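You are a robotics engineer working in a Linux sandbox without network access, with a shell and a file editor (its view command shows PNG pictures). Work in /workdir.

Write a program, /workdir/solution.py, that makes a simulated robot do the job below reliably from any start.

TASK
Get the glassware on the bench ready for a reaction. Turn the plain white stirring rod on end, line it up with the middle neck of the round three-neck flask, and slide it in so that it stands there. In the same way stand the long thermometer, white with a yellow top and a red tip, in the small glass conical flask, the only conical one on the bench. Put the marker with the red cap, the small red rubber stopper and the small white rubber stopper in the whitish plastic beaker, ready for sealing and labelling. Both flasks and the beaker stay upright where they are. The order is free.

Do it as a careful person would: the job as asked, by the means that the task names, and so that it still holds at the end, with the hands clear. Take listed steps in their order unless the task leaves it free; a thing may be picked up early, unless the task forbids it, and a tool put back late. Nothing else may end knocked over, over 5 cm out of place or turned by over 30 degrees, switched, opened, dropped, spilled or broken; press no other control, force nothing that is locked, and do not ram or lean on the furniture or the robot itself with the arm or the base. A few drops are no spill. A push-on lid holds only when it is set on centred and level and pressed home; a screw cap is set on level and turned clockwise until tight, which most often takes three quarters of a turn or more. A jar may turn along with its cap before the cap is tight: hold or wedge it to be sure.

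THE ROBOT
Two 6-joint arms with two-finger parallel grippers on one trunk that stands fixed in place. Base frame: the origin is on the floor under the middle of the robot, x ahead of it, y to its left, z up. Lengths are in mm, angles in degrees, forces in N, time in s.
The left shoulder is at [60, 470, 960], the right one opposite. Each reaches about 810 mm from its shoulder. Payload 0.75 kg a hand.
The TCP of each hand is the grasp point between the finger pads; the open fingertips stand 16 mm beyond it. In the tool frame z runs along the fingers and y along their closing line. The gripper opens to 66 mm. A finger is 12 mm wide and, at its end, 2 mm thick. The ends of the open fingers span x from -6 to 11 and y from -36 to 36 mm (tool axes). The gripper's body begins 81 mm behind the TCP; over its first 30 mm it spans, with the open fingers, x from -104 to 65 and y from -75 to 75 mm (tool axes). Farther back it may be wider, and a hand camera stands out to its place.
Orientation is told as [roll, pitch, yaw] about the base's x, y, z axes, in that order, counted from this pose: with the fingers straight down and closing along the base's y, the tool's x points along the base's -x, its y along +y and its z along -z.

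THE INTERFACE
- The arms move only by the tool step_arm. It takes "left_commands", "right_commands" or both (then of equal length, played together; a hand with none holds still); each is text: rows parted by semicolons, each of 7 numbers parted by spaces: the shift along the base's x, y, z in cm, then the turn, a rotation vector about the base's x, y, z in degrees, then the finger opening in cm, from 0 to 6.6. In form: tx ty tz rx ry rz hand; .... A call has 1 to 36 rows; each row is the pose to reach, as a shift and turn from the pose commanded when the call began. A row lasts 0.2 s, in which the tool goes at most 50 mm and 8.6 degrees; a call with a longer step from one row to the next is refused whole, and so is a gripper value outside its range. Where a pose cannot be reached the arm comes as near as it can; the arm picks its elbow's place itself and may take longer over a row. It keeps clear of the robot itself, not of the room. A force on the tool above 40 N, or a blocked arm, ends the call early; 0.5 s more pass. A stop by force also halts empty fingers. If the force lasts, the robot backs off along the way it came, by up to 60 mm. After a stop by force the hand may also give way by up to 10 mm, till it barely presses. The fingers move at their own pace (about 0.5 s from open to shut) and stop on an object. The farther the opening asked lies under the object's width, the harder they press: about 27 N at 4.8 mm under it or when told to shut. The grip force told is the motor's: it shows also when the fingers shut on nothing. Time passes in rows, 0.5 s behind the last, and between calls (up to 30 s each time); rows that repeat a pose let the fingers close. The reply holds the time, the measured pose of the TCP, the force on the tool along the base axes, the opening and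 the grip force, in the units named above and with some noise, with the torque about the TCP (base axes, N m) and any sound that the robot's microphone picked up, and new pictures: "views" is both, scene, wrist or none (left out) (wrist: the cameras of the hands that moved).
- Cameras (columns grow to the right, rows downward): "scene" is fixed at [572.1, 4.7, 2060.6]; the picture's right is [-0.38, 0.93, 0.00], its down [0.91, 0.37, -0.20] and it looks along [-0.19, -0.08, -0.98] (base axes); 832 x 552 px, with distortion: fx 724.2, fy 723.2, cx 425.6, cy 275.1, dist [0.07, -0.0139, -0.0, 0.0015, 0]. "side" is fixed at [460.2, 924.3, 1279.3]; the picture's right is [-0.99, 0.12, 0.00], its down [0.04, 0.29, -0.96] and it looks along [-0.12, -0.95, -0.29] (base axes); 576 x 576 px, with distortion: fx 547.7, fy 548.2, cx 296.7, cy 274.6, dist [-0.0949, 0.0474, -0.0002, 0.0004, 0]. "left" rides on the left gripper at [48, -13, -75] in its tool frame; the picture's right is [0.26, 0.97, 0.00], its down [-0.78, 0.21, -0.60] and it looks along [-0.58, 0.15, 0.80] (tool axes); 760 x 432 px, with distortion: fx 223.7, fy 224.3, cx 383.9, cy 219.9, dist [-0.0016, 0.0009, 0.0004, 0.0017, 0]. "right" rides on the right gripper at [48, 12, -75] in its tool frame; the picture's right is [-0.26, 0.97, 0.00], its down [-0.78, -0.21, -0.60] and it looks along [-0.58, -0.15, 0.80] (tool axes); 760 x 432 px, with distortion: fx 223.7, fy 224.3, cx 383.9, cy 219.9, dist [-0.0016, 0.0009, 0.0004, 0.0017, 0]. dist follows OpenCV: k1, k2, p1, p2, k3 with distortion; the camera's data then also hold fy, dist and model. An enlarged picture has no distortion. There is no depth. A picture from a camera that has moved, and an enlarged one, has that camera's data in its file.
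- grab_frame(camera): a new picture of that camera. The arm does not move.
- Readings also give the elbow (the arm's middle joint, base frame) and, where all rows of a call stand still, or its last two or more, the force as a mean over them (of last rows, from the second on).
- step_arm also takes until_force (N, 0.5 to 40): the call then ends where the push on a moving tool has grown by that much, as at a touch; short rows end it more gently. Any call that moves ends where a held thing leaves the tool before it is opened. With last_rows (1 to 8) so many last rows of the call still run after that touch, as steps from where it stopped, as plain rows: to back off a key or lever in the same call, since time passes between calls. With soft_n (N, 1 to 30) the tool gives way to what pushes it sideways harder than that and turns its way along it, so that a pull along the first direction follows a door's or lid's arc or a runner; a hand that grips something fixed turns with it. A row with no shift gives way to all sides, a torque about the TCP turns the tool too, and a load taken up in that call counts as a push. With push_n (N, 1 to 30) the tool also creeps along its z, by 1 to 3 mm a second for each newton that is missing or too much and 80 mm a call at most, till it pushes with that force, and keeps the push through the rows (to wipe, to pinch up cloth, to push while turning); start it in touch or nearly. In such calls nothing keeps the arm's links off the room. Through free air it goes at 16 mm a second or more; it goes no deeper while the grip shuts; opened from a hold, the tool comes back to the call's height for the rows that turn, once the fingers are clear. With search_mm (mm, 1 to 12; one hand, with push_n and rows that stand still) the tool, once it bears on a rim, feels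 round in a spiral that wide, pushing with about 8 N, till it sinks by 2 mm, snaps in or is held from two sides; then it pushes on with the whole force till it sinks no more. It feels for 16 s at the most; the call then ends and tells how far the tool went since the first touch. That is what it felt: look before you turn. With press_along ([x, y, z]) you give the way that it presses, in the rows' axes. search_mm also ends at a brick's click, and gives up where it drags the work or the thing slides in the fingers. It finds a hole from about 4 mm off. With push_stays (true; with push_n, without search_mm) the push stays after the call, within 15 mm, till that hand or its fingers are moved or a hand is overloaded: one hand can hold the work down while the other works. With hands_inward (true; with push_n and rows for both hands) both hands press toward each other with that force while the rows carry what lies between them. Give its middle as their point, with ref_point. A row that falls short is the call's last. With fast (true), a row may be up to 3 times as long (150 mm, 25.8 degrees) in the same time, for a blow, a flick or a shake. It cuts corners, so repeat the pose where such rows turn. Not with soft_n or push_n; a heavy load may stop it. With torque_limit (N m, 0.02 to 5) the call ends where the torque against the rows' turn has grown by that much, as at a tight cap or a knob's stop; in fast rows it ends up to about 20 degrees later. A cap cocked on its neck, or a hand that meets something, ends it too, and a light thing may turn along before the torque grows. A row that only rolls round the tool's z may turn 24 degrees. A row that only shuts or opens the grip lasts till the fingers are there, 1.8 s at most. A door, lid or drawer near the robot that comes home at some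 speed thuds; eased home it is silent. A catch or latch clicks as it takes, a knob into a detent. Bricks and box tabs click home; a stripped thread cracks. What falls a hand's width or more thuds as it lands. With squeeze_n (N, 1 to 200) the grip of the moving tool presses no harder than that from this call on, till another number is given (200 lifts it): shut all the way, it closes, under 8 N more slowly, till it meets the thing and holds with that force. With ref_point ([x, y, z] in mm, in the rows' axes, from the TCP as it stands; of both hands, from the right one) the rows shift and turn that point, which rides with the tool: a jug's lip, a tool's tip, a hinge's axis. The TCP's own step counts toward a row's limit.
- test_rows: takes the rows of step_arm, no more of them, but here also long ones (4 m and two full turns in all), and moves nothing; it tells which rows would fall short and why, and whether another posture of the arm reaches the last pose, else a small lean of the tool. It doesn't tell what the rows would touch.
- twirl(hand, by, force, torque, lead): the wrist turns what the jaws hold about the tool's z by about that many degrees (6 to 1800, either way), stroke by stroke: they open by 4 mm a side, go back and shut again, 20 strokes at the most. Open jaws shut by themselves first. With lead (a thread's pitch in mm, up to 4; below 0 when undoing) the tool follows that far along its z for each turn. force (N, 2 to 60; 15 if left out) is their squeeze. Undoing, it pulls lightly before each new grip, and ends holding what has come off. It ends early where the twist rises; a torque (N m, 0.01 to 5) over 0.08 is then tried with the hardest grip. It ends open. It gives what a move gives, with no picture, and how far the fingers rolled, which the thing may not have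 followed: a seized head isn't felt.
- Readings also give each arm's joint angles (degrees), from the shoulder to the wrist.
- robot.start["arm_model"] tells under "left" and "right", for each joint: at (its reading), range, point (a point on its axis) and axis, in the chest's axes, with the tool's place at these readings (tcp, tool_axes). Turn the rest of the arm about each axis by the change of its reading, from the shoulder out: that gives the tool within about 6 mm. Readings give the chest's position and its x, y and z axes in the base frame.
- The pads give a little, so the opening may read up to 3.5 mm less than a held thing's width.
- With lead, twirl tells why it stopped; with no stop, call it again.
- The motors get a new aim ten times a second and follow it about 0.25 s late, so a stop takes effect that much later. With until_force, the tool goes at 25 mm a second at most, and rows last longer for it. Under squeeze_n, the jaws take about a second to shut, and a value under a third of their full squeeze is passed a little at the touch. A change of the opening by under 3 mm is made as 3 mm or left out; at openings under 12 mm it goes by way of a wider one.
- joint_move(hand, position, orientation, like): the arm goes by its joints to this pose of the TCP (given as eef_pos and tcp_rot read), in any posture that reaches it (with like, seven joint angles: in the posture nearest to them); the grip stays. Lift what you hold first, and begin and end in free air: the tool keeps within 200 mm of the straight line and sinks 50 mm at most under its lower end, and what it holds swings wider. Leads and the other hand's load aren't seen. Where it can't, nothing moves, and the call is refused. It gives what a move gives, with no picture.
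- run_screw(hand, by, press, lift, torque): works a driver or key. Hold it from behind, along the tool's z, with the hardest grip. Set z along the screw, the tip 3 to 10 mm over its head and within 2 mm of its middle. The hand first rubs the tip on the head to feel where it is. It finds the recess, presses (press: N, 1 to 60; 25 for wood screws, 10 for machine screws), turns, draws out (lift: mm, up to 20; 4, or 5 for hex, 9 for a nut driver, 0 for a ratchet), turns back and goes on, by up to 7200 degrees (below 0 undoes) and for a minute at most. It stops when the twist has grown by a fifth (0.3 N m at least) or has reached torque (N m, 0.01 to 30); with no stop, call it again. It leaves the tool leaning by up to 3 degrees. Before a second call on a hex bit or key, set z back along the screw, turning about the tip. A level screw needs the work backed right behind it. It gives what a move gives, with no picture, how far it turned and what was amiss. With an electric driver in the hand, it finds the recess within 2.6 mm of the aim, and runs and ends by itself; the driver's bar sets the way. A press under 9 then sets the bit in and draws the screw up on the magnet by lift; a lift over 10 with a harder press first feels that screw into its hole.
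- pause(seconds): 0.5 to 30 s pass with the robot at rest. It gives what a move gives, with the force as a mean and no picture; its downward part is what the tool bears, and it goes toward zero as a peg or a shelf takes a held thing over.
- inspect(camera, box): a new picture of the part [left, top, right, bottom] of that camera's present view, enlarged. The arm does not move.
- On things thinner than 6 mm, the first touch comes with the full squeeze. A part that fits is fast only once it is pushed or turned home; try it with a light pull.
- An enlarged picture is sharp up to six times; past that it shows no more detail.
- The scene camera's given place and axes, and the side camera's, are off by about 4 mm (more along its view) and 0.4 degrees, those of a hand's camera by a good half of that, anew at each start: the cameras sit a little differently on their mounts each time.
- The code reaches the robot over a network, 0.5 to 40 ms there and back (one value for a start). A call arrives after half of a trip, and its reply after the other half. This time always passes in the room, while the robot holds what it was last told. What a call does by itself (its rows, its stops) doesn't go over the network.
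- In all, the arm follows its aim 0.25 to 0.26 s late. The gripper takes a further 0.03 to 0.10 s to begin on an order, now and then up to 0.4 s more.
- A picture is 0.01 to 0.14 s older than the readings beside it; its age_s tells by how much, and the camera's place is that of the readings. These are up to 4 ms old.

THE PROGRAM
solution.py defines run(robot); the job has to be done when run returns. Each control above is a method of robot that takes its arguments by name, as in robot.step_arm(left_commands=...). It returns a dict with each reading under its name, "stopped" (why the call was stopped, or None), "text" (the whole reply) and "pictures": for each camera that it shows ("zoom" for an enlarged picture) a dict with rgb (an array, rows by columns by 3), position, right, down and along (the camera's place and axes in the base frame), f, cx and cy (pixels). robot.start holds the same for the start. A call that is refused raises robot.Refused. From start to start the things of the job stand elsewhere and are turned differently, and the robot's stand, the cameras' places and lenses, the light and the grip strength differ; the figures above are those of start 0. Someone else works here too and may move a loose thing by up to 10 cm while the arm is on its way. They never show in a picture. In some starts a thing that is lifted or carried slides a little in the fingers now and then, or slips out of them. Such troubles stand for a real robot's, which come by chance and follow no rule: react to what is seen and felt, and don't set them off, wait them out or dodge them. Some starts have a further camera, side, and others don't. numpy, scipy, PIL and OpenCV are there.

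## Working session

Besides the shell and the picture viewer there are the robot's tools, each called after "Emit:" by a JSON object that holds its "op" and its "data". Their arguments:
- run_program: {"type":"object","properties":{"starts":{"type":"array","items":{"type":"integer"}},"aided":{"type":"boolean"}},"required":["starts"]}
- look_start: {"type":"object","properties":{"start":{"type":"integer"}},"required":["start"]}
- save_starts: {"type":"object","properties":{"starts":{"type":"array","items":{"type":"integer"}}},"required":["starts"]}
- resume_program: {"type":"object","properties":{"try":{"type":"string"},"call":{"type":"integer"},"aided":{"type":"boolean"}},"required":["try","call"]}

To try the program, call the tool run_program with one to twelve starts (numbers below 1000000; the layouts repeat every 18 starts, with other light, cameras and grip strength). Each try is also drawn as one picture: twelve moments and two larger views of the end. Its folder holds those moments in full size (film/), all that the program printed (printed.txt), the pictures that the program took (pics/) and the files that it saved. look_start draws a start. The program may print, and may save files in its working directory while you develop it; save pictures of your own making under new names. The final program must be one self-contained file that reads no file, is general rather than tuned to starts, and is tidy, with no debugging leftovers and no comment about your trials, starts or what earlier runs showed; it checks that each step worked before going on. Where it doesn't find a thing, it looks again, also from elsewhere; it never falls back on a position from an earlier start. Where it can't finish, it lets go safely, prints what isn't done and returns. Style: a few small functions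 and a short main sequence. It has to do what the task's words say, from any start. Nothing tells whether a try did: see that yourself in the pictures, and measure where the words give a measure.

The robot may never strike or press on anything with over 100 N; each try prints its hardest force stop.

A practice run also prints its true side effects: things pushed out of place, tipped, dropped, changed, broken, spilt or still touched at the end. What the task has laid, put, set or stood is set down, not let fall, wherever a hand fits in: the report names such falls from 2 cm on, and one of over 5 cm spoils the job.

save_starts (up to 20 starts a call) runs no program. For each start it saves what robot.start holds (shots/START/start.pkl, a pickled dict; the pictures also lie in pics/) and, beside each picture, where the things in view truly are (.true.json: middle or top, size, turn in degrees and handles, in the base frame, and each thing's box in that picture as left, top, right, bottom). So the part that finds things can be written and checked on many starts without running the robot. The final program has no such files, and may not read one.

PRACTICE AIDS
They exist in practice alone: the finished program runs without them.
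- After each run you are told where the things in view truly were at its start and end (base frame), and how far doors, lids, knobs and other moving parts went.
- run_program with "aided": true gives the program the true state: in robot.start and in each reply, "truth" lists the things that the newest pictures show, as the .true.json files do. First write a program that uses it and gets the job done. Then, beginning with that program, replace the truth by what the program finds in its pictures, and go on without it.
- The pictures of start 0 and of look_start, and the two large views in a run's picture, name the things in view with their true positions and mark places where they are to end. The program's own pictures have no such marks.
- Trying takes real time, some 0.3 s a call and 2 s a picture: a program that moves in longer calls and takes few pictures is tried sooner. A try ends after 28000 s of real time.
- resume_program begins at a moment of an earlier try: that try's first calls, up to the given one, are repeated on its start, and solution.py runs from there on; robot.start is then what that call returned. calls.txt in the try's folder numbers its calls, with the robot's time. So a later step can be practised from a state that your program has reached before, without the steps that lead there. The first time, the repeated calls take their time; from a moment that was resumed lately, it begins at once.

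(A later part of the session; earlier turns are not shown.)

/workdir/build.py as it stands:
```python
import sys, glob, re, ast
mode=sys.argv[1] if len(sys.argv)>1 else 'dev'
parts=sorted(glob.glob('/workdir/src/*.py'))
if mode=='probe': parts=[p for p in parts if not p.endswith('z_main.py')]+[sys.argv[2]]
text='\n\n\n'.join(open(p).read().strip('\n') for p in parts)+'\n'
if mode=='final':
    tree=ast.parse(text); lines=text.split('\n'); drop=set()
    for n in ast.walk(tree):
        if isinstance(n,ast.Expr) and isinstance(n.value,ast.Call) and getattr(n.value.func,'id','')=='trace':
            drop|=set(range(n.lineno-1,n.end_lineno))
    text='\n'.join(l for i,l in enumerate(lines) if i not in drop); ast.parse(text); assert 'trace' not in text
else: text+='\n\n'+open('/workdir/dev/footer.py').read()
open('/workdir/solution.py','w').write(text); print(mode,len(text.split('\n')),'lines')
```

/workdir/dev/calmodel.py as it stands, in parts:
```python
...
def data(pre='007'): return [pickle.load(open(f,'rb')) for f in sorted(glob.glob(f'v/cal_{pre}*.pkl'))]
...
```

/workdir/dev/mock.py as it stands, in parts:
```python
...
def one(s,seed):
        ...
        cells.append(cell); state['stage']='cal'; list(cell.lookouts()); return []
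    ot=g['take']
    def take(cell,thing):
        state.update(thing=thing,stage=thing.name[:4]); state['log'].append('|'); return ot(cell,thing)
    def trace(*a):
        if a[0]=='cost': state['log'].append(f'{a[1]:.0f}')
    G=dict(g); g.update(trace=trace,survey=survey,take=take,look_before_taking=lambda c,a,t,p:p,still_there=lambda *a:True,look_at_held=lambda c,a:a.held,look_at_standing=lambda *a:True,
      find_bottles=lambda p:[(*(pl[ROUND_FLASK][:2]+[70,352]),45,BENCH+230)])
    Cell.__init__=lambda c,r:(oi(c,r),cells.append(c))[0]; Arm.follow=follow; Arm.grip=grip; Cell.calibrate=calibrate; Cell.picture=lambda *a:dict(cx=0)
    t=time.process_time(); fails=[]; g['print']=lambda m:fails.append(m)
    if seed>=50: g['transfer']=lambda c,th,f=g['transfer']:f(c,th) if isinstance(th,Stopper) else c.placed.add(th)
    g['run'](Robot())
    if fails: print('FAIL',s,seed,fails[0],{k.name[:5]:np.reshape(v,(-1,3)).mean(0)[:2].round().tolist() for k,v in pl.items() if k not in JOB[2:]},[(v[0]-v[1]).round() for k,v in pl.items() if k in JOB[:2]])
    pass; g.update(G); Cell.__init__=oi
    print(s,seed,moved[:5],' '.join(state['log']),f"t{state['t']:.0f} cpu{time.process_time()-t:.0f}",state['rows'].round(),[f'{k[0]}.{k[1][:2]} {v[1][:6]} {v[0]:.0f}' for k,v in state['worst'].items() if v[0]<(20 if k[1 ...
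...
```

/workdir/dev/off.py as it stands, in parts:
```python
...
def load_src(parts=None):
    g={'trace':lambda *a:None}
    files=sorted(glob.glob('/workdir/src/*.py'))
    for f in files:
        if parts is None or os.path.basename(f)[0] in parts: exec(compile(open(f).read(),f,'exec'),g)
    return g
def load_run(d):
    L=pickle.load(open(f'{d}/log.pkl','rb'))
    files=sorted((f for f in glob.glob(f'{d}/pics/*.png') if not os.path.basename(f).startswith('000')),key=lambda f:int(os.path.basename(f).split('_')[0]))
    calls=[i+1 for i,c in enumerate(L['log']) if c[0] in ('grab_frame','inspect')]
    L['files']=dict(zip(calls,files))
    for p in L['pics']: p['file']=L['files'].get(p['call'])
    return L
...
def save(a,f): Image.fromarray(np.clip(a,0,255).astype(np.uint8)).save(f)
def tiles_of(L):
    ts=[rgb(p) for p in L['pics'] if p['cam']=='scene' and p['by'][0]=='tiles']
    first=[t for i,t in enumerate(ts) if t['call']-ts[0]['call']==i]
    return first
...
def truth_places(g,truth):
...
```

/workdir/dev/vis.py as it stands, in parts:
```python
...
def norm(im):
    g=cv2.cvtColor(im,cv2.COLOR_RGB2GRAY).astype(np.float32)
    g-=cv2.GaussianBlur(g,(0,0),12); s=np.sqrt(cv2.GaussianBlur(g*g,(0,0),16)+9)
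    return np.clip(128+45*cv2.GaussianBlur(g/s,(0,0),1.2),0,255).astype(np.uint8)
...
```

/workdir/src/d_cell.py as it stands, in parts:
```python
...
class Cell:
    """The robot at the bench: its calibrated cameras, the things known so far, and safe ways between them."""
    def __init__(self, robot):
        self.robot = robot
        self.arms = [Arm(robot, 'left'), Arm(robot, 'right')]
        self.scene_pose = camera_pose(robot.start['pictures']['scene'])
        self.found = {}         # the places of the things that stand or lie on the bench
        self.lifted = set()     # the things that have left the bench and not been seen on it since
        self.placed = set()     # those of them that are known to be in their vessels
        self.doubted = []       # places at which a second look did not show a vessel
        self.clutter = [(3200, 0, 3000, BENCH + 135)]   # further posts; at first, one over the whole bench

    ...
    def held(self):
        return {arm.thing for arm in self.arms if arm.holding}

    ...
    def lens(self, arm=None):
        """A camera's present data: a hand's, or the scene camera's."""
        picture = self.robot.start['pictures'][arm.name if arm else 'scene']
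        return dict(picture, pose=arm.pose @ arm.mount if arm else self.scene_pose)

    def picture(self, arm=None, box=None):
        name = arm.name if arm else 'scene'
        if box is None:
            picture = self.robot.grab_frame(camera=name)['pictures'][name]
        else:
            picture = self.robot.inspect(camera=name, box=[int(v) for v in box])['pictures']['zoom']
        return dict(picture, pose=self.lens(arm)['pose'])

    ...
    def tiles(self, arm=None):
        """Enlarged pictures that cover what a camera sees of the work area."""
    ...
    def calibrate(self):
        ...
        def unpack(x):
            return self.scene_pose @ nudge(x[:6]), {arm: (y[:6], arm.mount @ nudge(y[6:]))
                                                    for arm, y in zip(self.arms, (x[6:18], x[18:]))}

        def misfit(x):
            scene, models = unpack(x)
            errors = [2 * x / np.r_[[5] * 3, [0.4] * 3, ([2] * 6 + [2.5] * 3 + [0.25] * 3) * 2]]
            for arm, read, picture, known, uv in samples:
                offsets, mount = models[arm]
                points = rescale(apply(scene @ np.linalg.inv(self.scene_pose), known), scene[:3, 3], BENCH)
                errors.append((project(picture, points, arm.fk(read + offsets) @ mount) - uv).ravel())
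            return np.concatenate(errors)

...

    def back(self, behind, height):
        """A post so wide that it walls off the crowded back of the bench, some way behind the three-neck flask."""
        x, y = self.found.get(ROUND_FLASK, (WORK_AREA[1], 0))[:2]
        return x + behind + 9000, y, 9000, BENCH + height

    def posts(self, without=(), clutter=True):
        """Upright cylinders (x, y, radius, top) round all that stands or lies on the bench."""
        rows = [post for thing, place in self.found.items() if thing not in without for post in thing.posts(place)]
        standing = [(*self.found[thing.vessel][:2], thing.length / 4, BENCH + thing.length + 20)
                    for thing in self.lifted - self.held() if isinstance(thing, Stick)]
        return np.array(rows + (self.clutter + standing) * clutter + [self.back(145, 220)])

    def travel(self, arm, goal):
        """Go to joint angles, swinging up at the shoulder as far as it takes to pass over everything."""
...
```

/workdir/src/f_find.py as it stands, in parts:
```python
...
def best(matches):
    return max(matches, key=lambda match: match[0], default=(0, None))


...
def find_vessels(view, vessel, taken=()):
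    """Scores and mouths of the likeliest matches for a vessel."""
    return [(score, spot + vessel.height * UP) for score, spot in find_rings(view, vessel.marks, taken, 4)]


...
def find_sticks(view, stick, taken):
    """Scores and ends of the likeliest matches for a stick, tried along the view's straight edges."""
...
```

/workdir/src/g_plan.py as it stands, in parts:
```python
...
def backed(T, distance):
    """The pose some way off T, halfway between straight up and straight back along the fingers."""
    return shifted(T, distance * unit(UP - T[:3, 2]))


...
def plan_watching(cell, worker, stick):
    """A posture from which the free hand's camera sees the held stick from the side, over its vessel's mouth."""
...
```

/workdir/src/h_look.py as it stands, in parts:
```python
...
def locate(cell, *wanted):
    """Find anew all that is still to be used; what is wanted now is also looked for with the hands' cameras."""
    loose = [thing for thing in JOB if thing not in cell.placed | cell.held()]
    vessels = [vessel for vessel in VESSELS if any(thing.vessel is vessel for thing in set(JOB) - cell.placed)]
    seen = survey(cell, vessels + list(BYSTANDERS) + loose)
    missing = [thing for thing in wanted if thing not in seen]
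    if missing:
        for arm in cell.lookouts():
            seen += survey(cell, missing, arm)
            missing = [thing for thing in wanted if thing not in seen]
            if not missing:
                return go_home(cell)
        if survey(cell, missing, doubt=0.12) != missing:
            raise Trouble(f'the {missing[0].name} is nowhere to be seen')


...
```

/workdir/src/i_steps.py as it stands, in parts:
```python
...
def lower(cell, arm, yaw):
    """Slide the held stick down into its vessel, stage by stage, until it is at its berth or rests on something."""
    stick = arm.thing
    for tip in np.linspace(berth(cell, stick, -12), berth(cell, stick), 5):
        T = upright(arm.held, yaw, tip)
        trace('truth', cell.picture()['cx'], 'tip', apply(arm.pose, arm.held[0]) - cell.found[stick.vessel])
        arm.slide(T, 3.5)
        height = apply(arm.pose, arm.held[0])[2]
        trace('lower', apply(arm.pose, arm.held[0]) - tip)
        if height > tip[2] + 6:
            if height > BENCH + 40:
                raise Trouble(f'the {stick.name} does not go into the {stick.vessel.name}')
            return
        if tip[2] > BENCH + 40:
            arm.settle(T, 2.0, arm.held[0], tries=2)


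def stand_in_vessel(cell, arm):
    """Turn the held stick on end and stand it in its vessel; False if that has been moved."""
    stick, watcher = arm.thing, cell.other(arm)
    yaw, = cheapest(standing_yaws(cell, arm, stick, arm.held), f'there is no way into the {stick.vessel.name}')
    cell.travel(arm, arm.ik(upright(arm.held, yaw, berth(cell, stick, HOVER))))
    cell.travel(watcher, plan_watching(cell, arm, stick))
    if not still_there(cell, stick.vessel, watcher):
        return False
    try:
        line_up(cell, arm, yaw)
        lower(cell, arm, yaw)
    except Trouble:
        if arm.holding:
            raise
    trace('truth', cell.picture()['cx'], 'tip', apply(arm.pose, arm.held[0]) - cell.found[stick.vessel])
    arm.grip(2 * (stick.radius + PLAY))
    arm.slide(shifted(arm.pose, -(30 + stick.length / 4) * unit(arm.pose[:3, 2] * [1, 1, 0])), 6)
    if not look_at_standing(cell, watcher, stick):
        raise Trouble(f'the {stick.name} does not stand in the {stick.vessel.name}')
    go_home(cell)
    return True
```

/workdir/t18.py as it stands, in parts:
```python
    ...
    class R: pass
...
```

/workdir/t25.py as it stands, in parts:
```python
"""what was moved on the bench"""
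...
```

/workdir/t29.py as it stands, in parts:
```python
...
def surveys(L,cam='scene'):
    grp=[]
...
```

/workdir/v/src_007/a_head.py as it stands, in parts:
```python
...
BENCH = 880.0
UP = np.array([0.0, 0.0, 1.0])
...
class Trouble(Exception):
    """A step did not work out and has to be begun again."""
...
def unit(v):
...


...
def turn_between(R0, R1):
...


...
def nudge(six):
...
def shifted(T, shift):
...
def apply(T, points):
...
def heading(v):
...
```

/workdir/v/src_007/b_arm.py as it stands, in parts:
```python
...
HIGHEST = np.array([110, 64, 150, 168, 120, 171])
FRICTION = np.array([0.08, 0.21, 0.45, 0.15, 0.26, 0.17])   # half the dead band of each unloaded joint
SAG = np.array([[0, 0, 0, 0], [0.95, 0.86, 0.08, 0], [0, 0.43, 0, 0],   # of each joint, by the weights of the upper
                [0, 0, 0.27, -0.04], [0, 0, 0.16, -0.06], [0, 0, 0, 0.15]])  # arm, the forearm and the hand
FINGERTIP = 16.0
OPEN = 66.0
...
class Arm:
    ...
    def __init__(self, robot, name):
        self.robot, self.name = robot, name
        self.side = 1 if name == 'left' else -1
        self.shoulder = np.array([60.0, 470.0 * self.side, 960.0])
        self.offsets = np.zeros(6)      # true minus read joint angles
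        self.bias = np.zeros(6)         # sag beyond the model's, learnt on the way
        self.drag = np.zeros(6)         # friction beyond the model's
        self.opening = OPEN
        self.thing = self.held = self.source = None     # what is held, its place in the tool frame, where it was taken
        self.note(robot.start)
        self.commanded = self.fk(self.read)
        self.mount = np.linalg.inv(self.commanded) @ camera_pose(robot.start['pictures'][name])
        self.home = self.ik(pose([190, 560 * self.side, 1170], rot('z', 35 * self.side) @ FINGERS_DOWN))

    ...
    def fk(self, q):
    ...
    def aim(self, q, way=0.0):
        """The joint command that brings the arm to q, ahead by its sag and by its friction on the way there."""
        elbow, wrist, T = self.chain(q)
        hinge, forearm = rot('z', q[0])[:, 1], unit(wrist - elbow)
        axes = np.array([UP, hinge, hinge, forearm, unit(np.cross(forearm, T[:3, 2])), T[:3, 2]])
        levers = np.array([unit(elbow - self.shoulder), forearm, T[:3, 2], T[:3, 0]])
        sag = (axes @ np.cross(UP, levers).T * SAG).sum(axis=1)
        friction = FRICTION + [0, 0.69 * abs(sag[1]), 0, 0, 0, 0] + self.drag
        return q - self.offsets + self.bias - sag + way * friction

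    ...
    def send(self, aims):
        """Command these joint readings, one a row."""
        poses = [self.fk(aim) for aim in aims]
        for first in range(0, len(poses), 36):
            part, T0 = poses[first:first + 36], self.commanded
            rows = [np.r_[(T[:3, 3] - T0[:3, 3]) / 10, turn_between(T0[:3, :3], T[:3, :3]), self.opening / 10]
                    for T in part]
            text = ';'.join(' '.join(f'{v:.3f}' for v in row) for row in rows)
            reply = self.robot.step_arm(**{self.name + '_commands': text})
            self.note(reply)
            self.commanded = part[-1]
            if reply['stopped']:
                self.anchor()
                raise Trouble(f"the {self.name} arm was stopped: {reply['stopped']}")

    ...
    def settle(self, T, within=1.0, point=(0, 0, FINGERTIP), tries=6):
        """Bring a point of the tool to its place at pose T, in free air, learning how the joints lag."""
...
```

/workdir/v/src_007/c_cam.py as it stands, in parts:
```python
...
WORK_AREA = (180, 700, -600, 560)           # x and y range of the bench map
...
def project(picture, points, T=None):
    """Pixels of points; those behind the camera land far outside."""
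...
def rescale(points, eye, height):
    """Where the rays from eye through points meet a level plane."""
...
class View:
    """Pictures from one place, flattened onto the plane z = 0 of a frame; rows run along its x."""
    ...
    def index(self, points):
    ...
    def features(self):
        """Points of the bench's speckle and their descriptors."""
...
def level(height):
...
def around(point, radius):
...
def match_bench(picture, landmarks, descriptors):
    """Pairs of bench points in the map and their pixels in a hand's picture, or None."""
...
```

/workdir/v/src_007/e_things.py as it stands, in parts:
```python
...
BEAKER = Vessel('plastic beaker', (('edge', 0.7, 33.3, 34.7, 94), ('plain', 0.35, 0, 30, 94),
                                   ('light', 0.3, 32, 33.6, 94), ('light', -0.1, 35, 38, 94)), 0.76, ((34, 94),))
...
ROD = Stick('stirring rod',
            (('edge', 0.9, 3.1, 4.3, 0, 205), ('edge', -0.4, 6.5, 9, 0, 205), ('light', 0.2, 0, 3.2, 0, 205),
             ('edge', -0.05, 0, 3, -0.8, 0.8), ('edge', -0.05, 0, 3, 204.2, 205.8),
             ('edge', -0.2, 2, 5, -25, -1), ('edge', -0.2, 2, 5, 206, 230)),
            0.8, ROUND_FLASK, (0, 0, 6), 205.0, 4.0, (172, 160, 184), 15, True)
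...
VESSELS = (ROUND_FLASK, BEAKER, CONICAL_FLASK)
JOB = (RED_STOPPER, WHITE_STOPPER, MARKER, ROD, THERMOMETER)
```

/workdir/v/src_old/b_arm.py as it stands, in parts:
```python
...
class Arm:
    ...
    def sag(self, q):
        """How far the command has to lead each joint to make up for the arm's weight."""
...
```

```bash
cd /workdir && cat > dev/calextra.py <<'E'
"""how well each arm model predicts the held stick against its vessel"""
from dev.calmodel import *
PAIR=(('white stirring rod','clean three-neck flask','three-neck flask',70),('lab thermometer','conical flask','conical flask',40))
def cases(d):
    L=load_run(d); out=[]
    for p in L['pics']:
        if p['by'][0] in ('lower','stand_in_vessel'):
            r=L['log'][p['call']-1][2]; tr={t['name']:t for t in r['truth']}
            for k,(st,v,nm,_) in enumerate(PAIR):
                for cam,a in p['arms'].items():
                    if st in tr and v in tr and a['opening']==0 and np.linalg.norm(a['pose'][:2,3]-p['found'][nm][:2])<30:
                        side=1 if cam=='left' else -1; last=[x[2] for x in L['log'][:p['call']] if x[0]=='step_arm'][-1]
                        read=np.delete(last[cam+'_joint angles'],2)*np.array([-side,1,1,-side,1,-side])
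                        out.append((k,cam,side,read,np.array(tr[st]['centre']),np.array(tr[v]['centre']),nm))
    return out
def score(D,C,gs,fixed={}):
    rms,off,Ps,x=fit(D,gs,fixed=fixed); scene=D['scene']@nudge(x); E=[[],[]]; V=[[],[]]
    for k,cam,side,read,c,v,nm in C:
        a=[a for n,a,b in D['pairs'] if n==nm][0]; mouth=rescale(apply(scene@np.linalg.inv(D['scene']),a),scene[:3,3],a[2])
        T=fk(side,read,Ps[cam],0); y=T[:3,1]*side; p=T[:3,3]+T[:3,0]*(c[2]-T[2,3])/T[2,0]
        E[k].append(((c-v)-(p-mouth))[:2]@y[:2])
    return rms,[np.mean(e) for e in E]
if __name__=='__main__':
    Ds=data(); Cs=[cases(d) for d in sorted(glob.glob('runs/007_*'))]
    for gs in sys.argv[1:]:
        gs=[a for a in gs.split('+') if a!='-']; R=[score(D,C,gs) for D,C in zip(Ds,Cs)]; E=np.array([r[1] for r in R])
        print('+'.join(gs),f'rms {np.mean([r[0] for r in R]):.3f} rod',E[:,0].round(1),'th',E[:,1].round(1),np.sqrt(np.nanmean(E**2,0)),flush=True)
E
(python3 -m dev.calextra - flex base tilt base+tilt+link+flex > v/m1.txt 2>&1 &); python3 -m dev.calextra link skew gain base+tilt+skew+link+flex; sleep 20; cat v/m1.txt
```

```text
link rms 0.331 rod [ 0.2 -0.3 -0.5  0.7 -1.  -0.1 -0.5  0.3 -1.2  1.4] th [ 0.3  1.3  0.  -1.6 -0.8 -0.1  1.1 -1.2 -0.3 -0.9] [0.76 0.93]
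skew rms 0.314 rod [-0.2  1.1 -0.9  0.8 -0.9  0.2 -0.7  1.3 -0.8  1.9] th [ 0.1  1.2  0.  -2.  -0.8 -0.5  0.8 -1.3  0.5 -0.4] [1.01 0.95]
gain rms 0.306 rod [ 0.6  0.8 -0.5  0.6 -0.4  0.7 -0.4  0.7 -1.6  2. ] th [ 0.1  1.2 -0.5 -1.6 -0.8 -0.   1.2 -1.6 -0.7 -0.1] [0.97 0.96]
base+tilt+skew+link+flex rms 0.264 rod [ 1.6  0.8 -0.5  0.3 -1.   0.4 -0.3 -0.2 -0.6  1.6] th [ 0.   0.6 -0.9 -2.  -1.2  0.4 -0.6 -0.8  0.2  0.4] [0.88 0.89]
 rms 0.351 rod [-0.2 -0.1 -0.6  0.7 -1.   0.1 -0.8  1.1 -1.1  1.9] th [ 0.2  1.3 -0.  -1.7 -0.8 -0.4  1.2 -1.5  0.2 -1.2] [0.92 1.03]
flex rms 0.327 rod [ 0.6  0.1 -0.3  0.6 -0.9  0.1 -0.5  0.8 -0.8  1.9] th [ 0.1  1.4 -0.2 -1.7 -0.6 -0.3  1.2 -1.5  0.3 -1.2] [0.83 1.01]
base rms 0.325 rod [-0.2  0.4 -1.1  0.7 -0.7  0.8 -0.4  1.4 -2.7  1.8] th [ 0.3  1.1 -0.3 -1.6 -0.8 -0.3  1.2 -1.6 -0.6 -1. ] [1.25 1.01]
tilt rms 0.318 rod [ 1.   0.3 -0.1  0.1 -0.7  0.1 -0.6  0.4  0.5  1.4] th [-0.3  0.6 -0.5 -1.9 -1.  -0.6  0.7 -1.5  0.1  0.3] [0.67 0.92]
```

```bash
cd /workdir && cat > t32.py <<'E'
"""error of the held stick along the fingers (tool z), against the truth; and tracking error"""
from dev.calextra import *
for d in sorted(glob.glob(f'runs/{sys.argv[1]}_*')):
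    L=load_run(d); T=open(d+'/trace.txt').read().split('\n'); out=[]
    for p in L['pics']:
        if p['by'][0] in ('lower','stand_in_vessel'):
            tr={t['name']:t for t in L['log'][p['call']-1][2]['truth']}; st,v,nm,_=PAIR[0]
            for cam,a in p['arms'].items():
                if st in tr and v in tr and a['opening']==0 and np.linalg.norm(a['pose'][:2,3]-p['found'][nm][:2])<30:
                    line=[l for l in T if l.startswith(f"[{p['call']}] truth")][0]; own=np.array(line.split('tip [')[1][:-1].split(),float)
                    true=np.array(tr[st]['centre'])-tr[v]['centre']; R=a['pose'][:3,:3]; z=unit(R[:2,2]); y=R[:2,1]
                    out.append([own[:2]@y,own[:2]@z,(true-own)[:2]@y,(true-own)[:2]@z,tr[st]['centre'][2]-102.5-(own[2]+1007)]); c=cam; hd=heading(z)
    out=np.array(out); print(d[-3:],c,f'yaw {hd:.0f} own y,z max',np.abs(out[:,:2]).max(0).round(1),'true-own y,z,height',out[:,2:].mean(0).round(1),[l.split('flask')[1] for l in T if 'there three' in l])
E
python3 t32.py 007
```

```text
200 left yaw -73 own y,z max [1.5 1. ] true-own y,z,height [-0.7  1.1 -0.2] [' 0.84 [ 0.4 -0.2  0. ]']
201 left yaw -64 own y,z max [1.1 1.2] true-own y,z,height [-0.5  2.9  1.6] [' 1.12 [0.4 0.4 0. ]']
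202 left yaw -63 own y,z max [3.8 1.4] true-own y,z,height [-0.6 -0.2  1.3] [' 1.06 [-0.2 -0.2  0. ]']
203 left yaw -61 own y,z max [2.3 1. ] true-own y,z,height [0.5 0.9 0.4] [' 0.97 [-0.2  0.4  0. ]']
204 left yaw -59 own y,z max [0.7 1.2] true-own y,z,height [-0.7  1.1  2.1] [' 0.97 [-0.2 -0.2  0. ]']
205 left yaw -59 own y,z max [1.  0.8] true-own y,z,height [ 0.6  1.1 -1.7] [' 0.85 [-0.2 -0.2  0. ]']
206 left yaw -57 own y,z max [0.6 1.3] true-own y,z,height [-0.5  0.8  3.6] [' 0.78 [-0.2 -0.2  0. ]']
207 left yaw -63 own y,z max [0.9 1.9] true-own y,z,height [ 0.4 -0.7 -0.5] [' 0.81 [ 0.4 -0.2  0. ]']
208 left yaw -63 own y,z max [0.9 1.1] true-own y,z,height [-1.4 -3.3  0.2] [' 0.72 [ 0.4 -0.2  0. ]']
209 left yaw -72 own y,z max [1. 1.] true-own y,z,height [ 1.6 -5.1 -4.1] [' 0.63 [1.  2.8 0. ]']
```

```bash
cd /workdir && cat > t33.py <<'E'
"""watcher pose error from the bench in its close-ups"""
from dev.off import *
g=load_src('abcdef'); globals().update(g)
for d in sorted(glob.glob(f'runs/{sys.argv[1]}_*')):
    L=load_run(d); ts=tiles_of(L); sp=[p for p in L['pics'] if p['cam']=='scene'][-1]['pose']
    lm,de=View([dict(t,pose=sp) for t in ts],level(BENCH),WORK_AREA,0.9).features()
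    for p in L['pics']:
        if p['by'][:3]==['close_up','watch','look_at_held']:
            w=p['arms']['left' if p['cam']=='right' else 'right']; mouth=p['found']['three-neck flask']
            if np.linalg.norm(w['pose'][:2,3]-mouth[:2])<30:
                m=match_bench(rgb(p),lm,de)
                if not m: print(d[-3:],'none'); break
                f=least_squares(lambda x:np.r_[x/([3]*3+[.5]*3),(project(p,m[0],p['pose']@nudge(x))-m[1]).ravel()*224/p['f']*2],np.zeros(6),loss='soft_l1')
                T=p['pose']@nudge(f.x); shift=apply(T@np.linalg.inv(p['pose']),mouth+[0,0,15])-mouth-[0,0,15]
                print(d[-3:],len(m[0]),f.x,'shift along z',(shift[:2]@unit(w['pose'][:2,2])).round(1),'up',shift[2].round(1),'dist',np.linalg.norm(T[:3,3]-mouth).round()); break
E
python3 t33.py 007
```

```text
200 none
201 none
202 none
203 none
204 none
205 none
206 none
207 none
208 none
209 none
```

```bash
cd /workdir && python3 - <<'E'
s=open('t33.py').read()
s=s.replace("g=load_src('abcdef'); globals().update(g)","g=load_src('abcdef'); globals().update(g); src=open('src/c_cam.py').read(); exec(src[src.index('def match_bench'):].replace('around(eye, 330)','around(eye+380*unit(picture[\"pose\"][:3,2]*[1,1,0]),280)'),g); match_bench=g['match_bench']; tiles=[]")
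s=s.replace("m=match_bench(rgb(p),lm,de)","m=match_bench(rgb(p),lm,de); tiles.append(cv2.resize(p['rgb'],(480,273)))")
s+="save(np.vstack([np.hstack(tiles[i:i+3]) for i in (0,7)]),'v/a.png')\n"
open('t33.py','w').write(s)
E
python3 t33.py 007
```

```text
200 none
201 none
202 none
203 none
204 none
205 none
206 none
207 none
208 none
209 none
```

View /workdir/v/a.png

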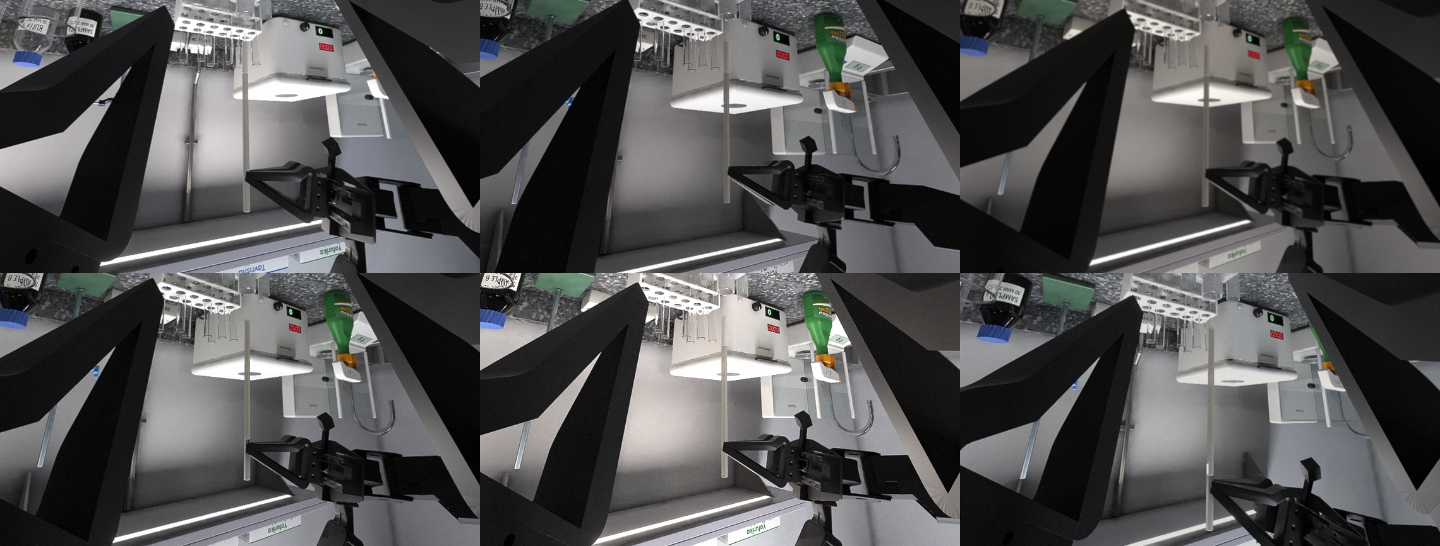

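```bash
cd /workdir && awk '/held stirring/{f=1} /standing stirring/{f=0} f' runs/007_start202/trace.txt | cut -c1-140; python3 -m dev.fitjoints 007 2>&1 | tail -25 | cut -c1-170
```

```text
[177] held stirring rod 0.73 [-2.09  0.    1.46 -2.09  0.    1.46]
[179] held stirring rod 0.58 [ 3.67  0.   -0.07  3.42 -0.    1.34]
[181] held stirring rod 0.58 [1.18 0.   0.2  1.18 0.   0.2 ]
[182] settle [ 0.11 -0.24  0.01  0.22  0.16 -0.14] [ 0.11 -0.04  0.   -0.18  0.26 -0.04]
[183] settle [ 0.11 -0.04  0.01 -0.18  0.26 -0.04] [ 0.11 -0.    0.   -0.18  0.26 -0.  ]
[184] settle [ 0.11 -0.04  0.01 -0.18  0.26 -0.04] [-0.09 -0.    0.   -0.18 -0.44  0.  ]
[185] truth 425.6 tip [-0.42  0.48 15.53]
[186] lower [0.72 0.86 2.47]
[187] settle [-0.09  0.16  0.14 -0.12  0.12  0.32] [-0.09 -0.14 -0.06  0.68 -0.08 -0.58]
[188] settle [-0.09 -0.14 -0.06  0.68 -0.08 -0.58] [ 0.21  0.06 -0.   -0.42  0.    0.42]
[189] truth 425.6 tip [ -1.72  -0.7  -12.89]
[190] lower [-0.32 -0.04  2.1 ]
[191] settle [ 0.01  0.22  0.   -0.03  0.14  0.3 ] [ 0.    0.22  0.   -0.    0.14  0.4 ]
[192] truth 425.6 tip [ -0.53   0.14 -37.41]
[193] lower [ 0.5   1.55 -2.07]
[194] settle [-0.09 -0.1  -0.1  -0.07  0.09 -0.06] [-0.09 -0.1  -0.1  -0.   -0.21 -0.  ]
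[195] settle [-0.09 -0.1  -0.1  -0.07 -0.21 -0.26] [-0.09 -0.1   0.4   0.    0.19 -0.36]
[196] truth 425.6 tip [  3.97   0.58 -64.03]
[197] lower [ 1.5   0.55 -0.06]
[198] truth 425.6 tip [  1.5    0.55 -93.81]
[199] lower [-0.27 -0.53 -0.41]
[200] truth 425.6 tip [  -0.27   -0.53 -121.41]
[[ 0.     0.     0.     0.   ]
 [ 0.988  0.798  0.222 -0.012]
 [-0.     0.378 -0.014  0.041]
 [ 0.     0.     0.535 -0.147]
 [ 0.    -0.     0.288 -0.069]
 [ 0.     0.     0.    -0.011]]
[[ 0.084  0.247  0.433  0.087  0.195  0.149]
 [ 0.     0.561 -0.188  0.158  0.128 -0.101]
 [ 0.004  0.014  0.003 -0.002  0.002  0.004]]
n [312 851 803 543 751 610] rms [0.168 0.227 0.192 0.212 0.156 0.25 ] mad [np.float64(0.15), np.float64(0.18), np.float64(0.18), np.float64(0.2), np.float64(0.15), np.flo
```

```bash
cd /workdir && python3 - <<'E'
import re,glob,numpy as np
a=[];b=[]
for f in glob.glob('runs/007_*/trace.txt'):
    T=open(f).read().split('\n')
    for l in T:
        if '] lower [' in l: a.append(np.hypot(*np.array(l.split('lower [')[1][:-1].split(),float)[:2]))
print(len(a),np.percentile(a,[50,90,97,100]).round(1))
p='src/b_arm.py'; s=open(p).read()
old=s[s.index("FRICTION = "):s.index("FINGERTIP = ")]
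s=s.replace(old,'''FRICTION = np.array([0.08, 0.25, 0.39, 0.13, 0.23, 0.15])   # half the dead band of each unloaded joint
SAG = np.array([[0, 0, 0, 0], [0.98, 0.81, 0.2, 0], [0, 0.39, 0, 0],    # of each joint, by the weights of the upper
                [0, 0, 0.45, -0.12], [0, 0, 0.26, -0.07], [0, 0, 0, 0]])    # arm, the forearm and the hand
''').replace("0.69 * abs(sag[1])","0.59 * abs(sag[1])")
s=s.replace("        self.opening = OPEN\n        self.thing","        self.squint = np.eye(4)         # the camera's true pose in the reckoned one, where it is known\n        self.opening = OPEN\n        self.thing")
s=s.replace("        poses = [self.fk(aim) for aim in aims]\n","        poses, self.squint = [self.fk(aim) for aim in aims], np.eye(4)\n")
open(p,'w').write(s)

p='src/d_cell.py'; s=open(p).read()
s=s.replace("pose=arm.pose @ arm.mount if arm","pose=arm.pose @ arm.mount @ arm.squint if arm")
s=s.replace("        self.found = {} ","        self.map = None         # points of the bench's speckle and their descriptors\n        self.found = {} ")
old=s[s.index("        def misfit(x):"):s.index("    def back(")]
new='''        def remapped(points, scene):
            return rescale(apply(scene @ np.linalg.inv(self.scene_pose), points), scene[:3, 3], BENCH)

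        def misfit(x):
            scene, models = unpack(x)
            errors = [2 * x / np.r_[[5] * 3, [0.4] * 3, ([2] * 6 + [2.5] * 3 + [0.25] * 3) * 2]]
            for arm, read, picture, known, uv in samples:
                offsets, mount = models[arm]
                errors.append((project(picture, remapped(known, scene), arm.fk(read + offsets) @ mount) - uv).ravel())
            return np.concatenate(errors)

        fit = least_squares(misfit, np.zeros(30), loss='soft_l1', f_scale=2.0)
        scene, models = unpack(fit.x)
        self.map, self.scene_pose = (remapped(landmarks, scene), descriptors), scene
        for arm in self.arms:
            arm.offsets, arm.mount = models[arm]
        trace('calibrated', len(samples), np.sqrt(np.mean(fit.fun ** 2)), fit.x)
        return [dict(picture, pose=arm.fk(read + arm.offsets) @ arm.mount) for arm, read, picture in shots]

    def take_bearings(self, arm):
        """Put a resting hand camera's pose right by the bench that it sees; this holds until the arm moves."""
        picture = self.picture(arm)
        if pairs := match_bench(picture, *self.map):
            def misfit(x):
                errors = project(picture, pairs[0], picture['pose'] @ nudge(x)) - pairs[1]
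                return np.r_[x / np.repeat([1.5, 0.5], 3), errors.ravel()]

            arm.squint = nudge(least_squares(misfit, np.zeros(6), loss='soft_l1').x)
        trace('bearings', pairs and len(pairs[0]), arm.squint[:3, 3], turn_between(np.eye(3), arm.squint[:3, :3]))

'''
s=s.replace(old,new); open(p,'w').write(s)

p='src/i_steps.py'; s=open(p).read()
s=s.replace("    cell.travel(watcher, plan_watching(cell, arm, stick))\n","    cell.travel(watcher, plan_watching(cell, arm, stick))\n    cell.take_bearings(watcher)\n")
old=s[s.index("        height = apply(arm.pose, arm.held[0])[2]"):s.index("def stand_in_vessel(")]
new='''        error = apply(arm.pose, arm.held[0]) - tip
        trace('lower', error)
        if error[2] > 6:
            if tip[2] + error[2] > BENCH + 40:
                raise Trouble(f'the {stick.name} does not go into the {stick.vessel.name}')
            return
        if tip[2] > BENCH + 40 and np.linalg.norm(error[:2]) > 2.5:
            arm.settle(shifted(T, error[2] * UP), 2.0, arm.held[0], tries=2)


'''
s=s.replace(old,new); open(p,'w').write(s)
E
python3 - <<'E'
import sys; sys.path.insert(0,'/workdir')
s=open('/workdir/dev/mock.py').read()
s=s.replace("Cell.picture=lambda *a:dict(cx=0)","Cell.picture=lambda *a:dict(cx=0); Cell.take_bearings=lambda *a:0")
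open('/workdir/dev/mock.py','w').write(s)
E
python3 -m dev.mock 3 4 | cut -c1-150
cat > t14.py <<'E'
"""true / false scores of the global finder on the first survey (and last for vessels)"""
from t29 import *
R={}
for d in sorted(d for pre in sys.argv[1:] for d in glob.glob(f'runs/{pre}*')):
    L=load_run(d); S=surveys(L); ps=S[0] if S else tiles_of(L)
    pl=truth_places(g,L['start']['truth']); view=View([rgb(p) for p in ps],level(BENCH+5),WORK_AREA,0.7); taken=[(0,0,1,0)]
    for k in VESSELS+JOB:
        if k not in pl: continue
        ms=list({Vessel:find_vessels,Stopper:find_stoppers,Stick:find_sticks}[type(k)](view,k,taken))
        ok=[np.linalg.norm(np.reshape(p-pl[k],(-1,3)).mean(0))<25 for s,p in ms]
        R.setdefault(k.name,[]).append((best(m for m,o in zip(ms,ok) if o)[0],best(m for m,o in zip(ms,ok) if not o)[0],d[-3:])); taken+=k.posts(pl[k])
    for p in ps: del p['rgb']
for k,v in R.items(): print(k,'true',[f'{a:.2f}:{n}' for a,b,n in sorted(v)[:4]],'false',[f'{b:.2f}:{n}' for a,b,n in sorted(v,key=lambda r:-r[1])[:4]],'margin',min(a-b for a,b,n in v).round(2) if True else 0)
E
sed -i 's/min(a-b for a,b,n in v).round(2) if True else 0/round(float(min(a-b for a,b,n in v)),2)/' t14.py; python3 t14.py 005 006 007
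```

```text
145 [1.  2.3 2.9 3.3]
3 0  | 10 8 | 8 6 | 6 5 7 | 3 1 14 | 2 1 11 t472 cpu11 [36.  5.] ['whit.tr plasti 16']
4 0  | 15 14 | 16 8 | 4 3 7 | 2 1 13 | 3 1 12 t468 cpu11 [29.  5.] ['whit.tr plasti 16']
three-neck flask true ['0.87:208', '0.89:rt2', '0.90:118', '0.91:205'] false ['0.67:116', '0.64:204', '0.62:207', '0.61:113'] margin 0.32
plastic beaker true ['0.82:200', '0.84:204', '0.85:rt0', '0.88:202'] false ['0.74:119', '0.73:201', '0.72:rt2', '0.72:111'] margin 0.14
conical flask true ['0.72:203', '0.72:119', '0.80:207', '0.82:111'] false ['0.49:rt2', '0.47:113', '0.47:118', '0.46:209'] margin 0.3
red stopper true ['1.07:111', '1.07:115', '1.08:rt2', '1.08:201'] false ['0.00:rt0', '0.00:rt2', '0.00:109', '0.00:111'] margin 1.07
white stopper true ['1.00:109', '1.01:114', '1.02:rt0', '1.03:207'] false ['0.00:rt0', '0.00:rt2', '0.00:109', '0.00:111'] margin 1.0
marker true ['0.93:205', '0.96:208', '0.98:119', '0.99:120'] false ['0.58:119', '0.58:120', '0.56:209', '0.55:208'] margin 0.4
stirring rod true ['0.78:209', '0.95:119', '0.96:rt0', '0.96:114'] false ['0.75:113', '0.75:203', '0.75:111', '0.73:202'] margin 0.09
thermometer true ['0.90:115', '0.94:112', '0.95:202', '0.96:111'] false ['0.00:rt0', '0.00:rt2', '0.00:109', '0.00:111'] margin 0.9
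```

```bash
cd /workdir && cat > t34.py <<'E'
from t29 import *
for d in ('006_start113','007_start203','006_start111','007_start202','007_start209','006_start119','007_start201'):
    L=load_run('runs/'+d); S=surveys(L); ps=S[0] if S else tiles_of(L)
    pl=truth_places(g,L['start']['truth']); view=View([rgb(p) for p in ps],level(BENCH+5),WORK_AREA,0.7)
    near=lambda p:min(L['start']['truth'],key=lambda t:np.linalg.norm(np.array(t['centre'])[:2]-np.reshape(p,(-1,3)).mean(0)[:2]))['name']
    taken=[q for k in VESSELS for q in k.posts(pl[k])]
    print(d[-3:],'rod',[(f'{s:.2f}',near(p)[:14]) for s,p in find_sticks(view,ROD,taken)][:4],'beaker',[(f'{s:.2f}',near(p)[:12]) for s,p in find_vessels(view,BEAKER,taken[:2])][:3])
E
python3 t34.py
```

```text
113 rod [('1.09', 'white stirring'), ('1.09', 'white stirring'), ('0.75', 'petri dish'), ('0.75', 'petri dish')] beaker [('1.00', 'plastic beak'), ('0.68', 'sponge'), ('0.49', 'conical flas')]
203 rod [('1.02', 'white stirring'), ('1.00', 'white stirring'), ('1.01', 'white stirring'), ('0.75', 'petri dish')] beaker [('1.15', 'plastic beak'), ('0.71', 'conical flas'), ('0.52', 'conical flas')]
111 rod [('1.00', 'white stirring'), ('0.97', 'white stirring'), ('0.99', 'white stirring'), ('0.75', 'test tube')] beaker [('1.14', 'plastic beak'), ('0.72', 'sponge'), ('0.46', 'conical flas')]
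202 rod [('1.07', 'white stirring'), ('1.08', 'white stirring'), ('1.06', 'white stirring'), ('0.73', 'clean three-ne')] beaker [('0.88', 'plastic beak'), ('0.64', 'lab thermome'), ('0.47', 'red septum')]
209 rod [('0.78', 'white stirring'), ('0.78', 'white stirring'), ('0.78', 'white stirring'), ('0.69', 'clean three-ne')] beaker [('1.16', 'plastic beak'), ('0.69', 'lab beaker'), ('0.41', 'lab beaker')]
119 rod [('0.95', 'white stirring'), ('0.95', 'white stirring'), ('0.94', 'white stirring'), ('0.95', 'white stirring')] beaker [('1.18', 'plastic beak'), ('0.74', 'lab beaker'), ('0.58', 'lab beaker')]
201 rod [('1.03', 'white stirring'), ('1.02', 'white stirring'), ('1.01', 'white stirring'), ('1.01', 'white stirring')] beaker [('1.04', 'plastic beak'), ('0.73', 'sponge'), ('0.50', 'conical flas')]
```

```bash
cd /workdir && sed -i 's/    loose = \[thing for thing in JOB if/    loose = [thing for thing in JOB[::-1] if/' src/h_look.py && python3 build.py dev && python3 -c "import ast;ast.parse(open('solution.py').read())"
```

```text
dev 1276 lines
```

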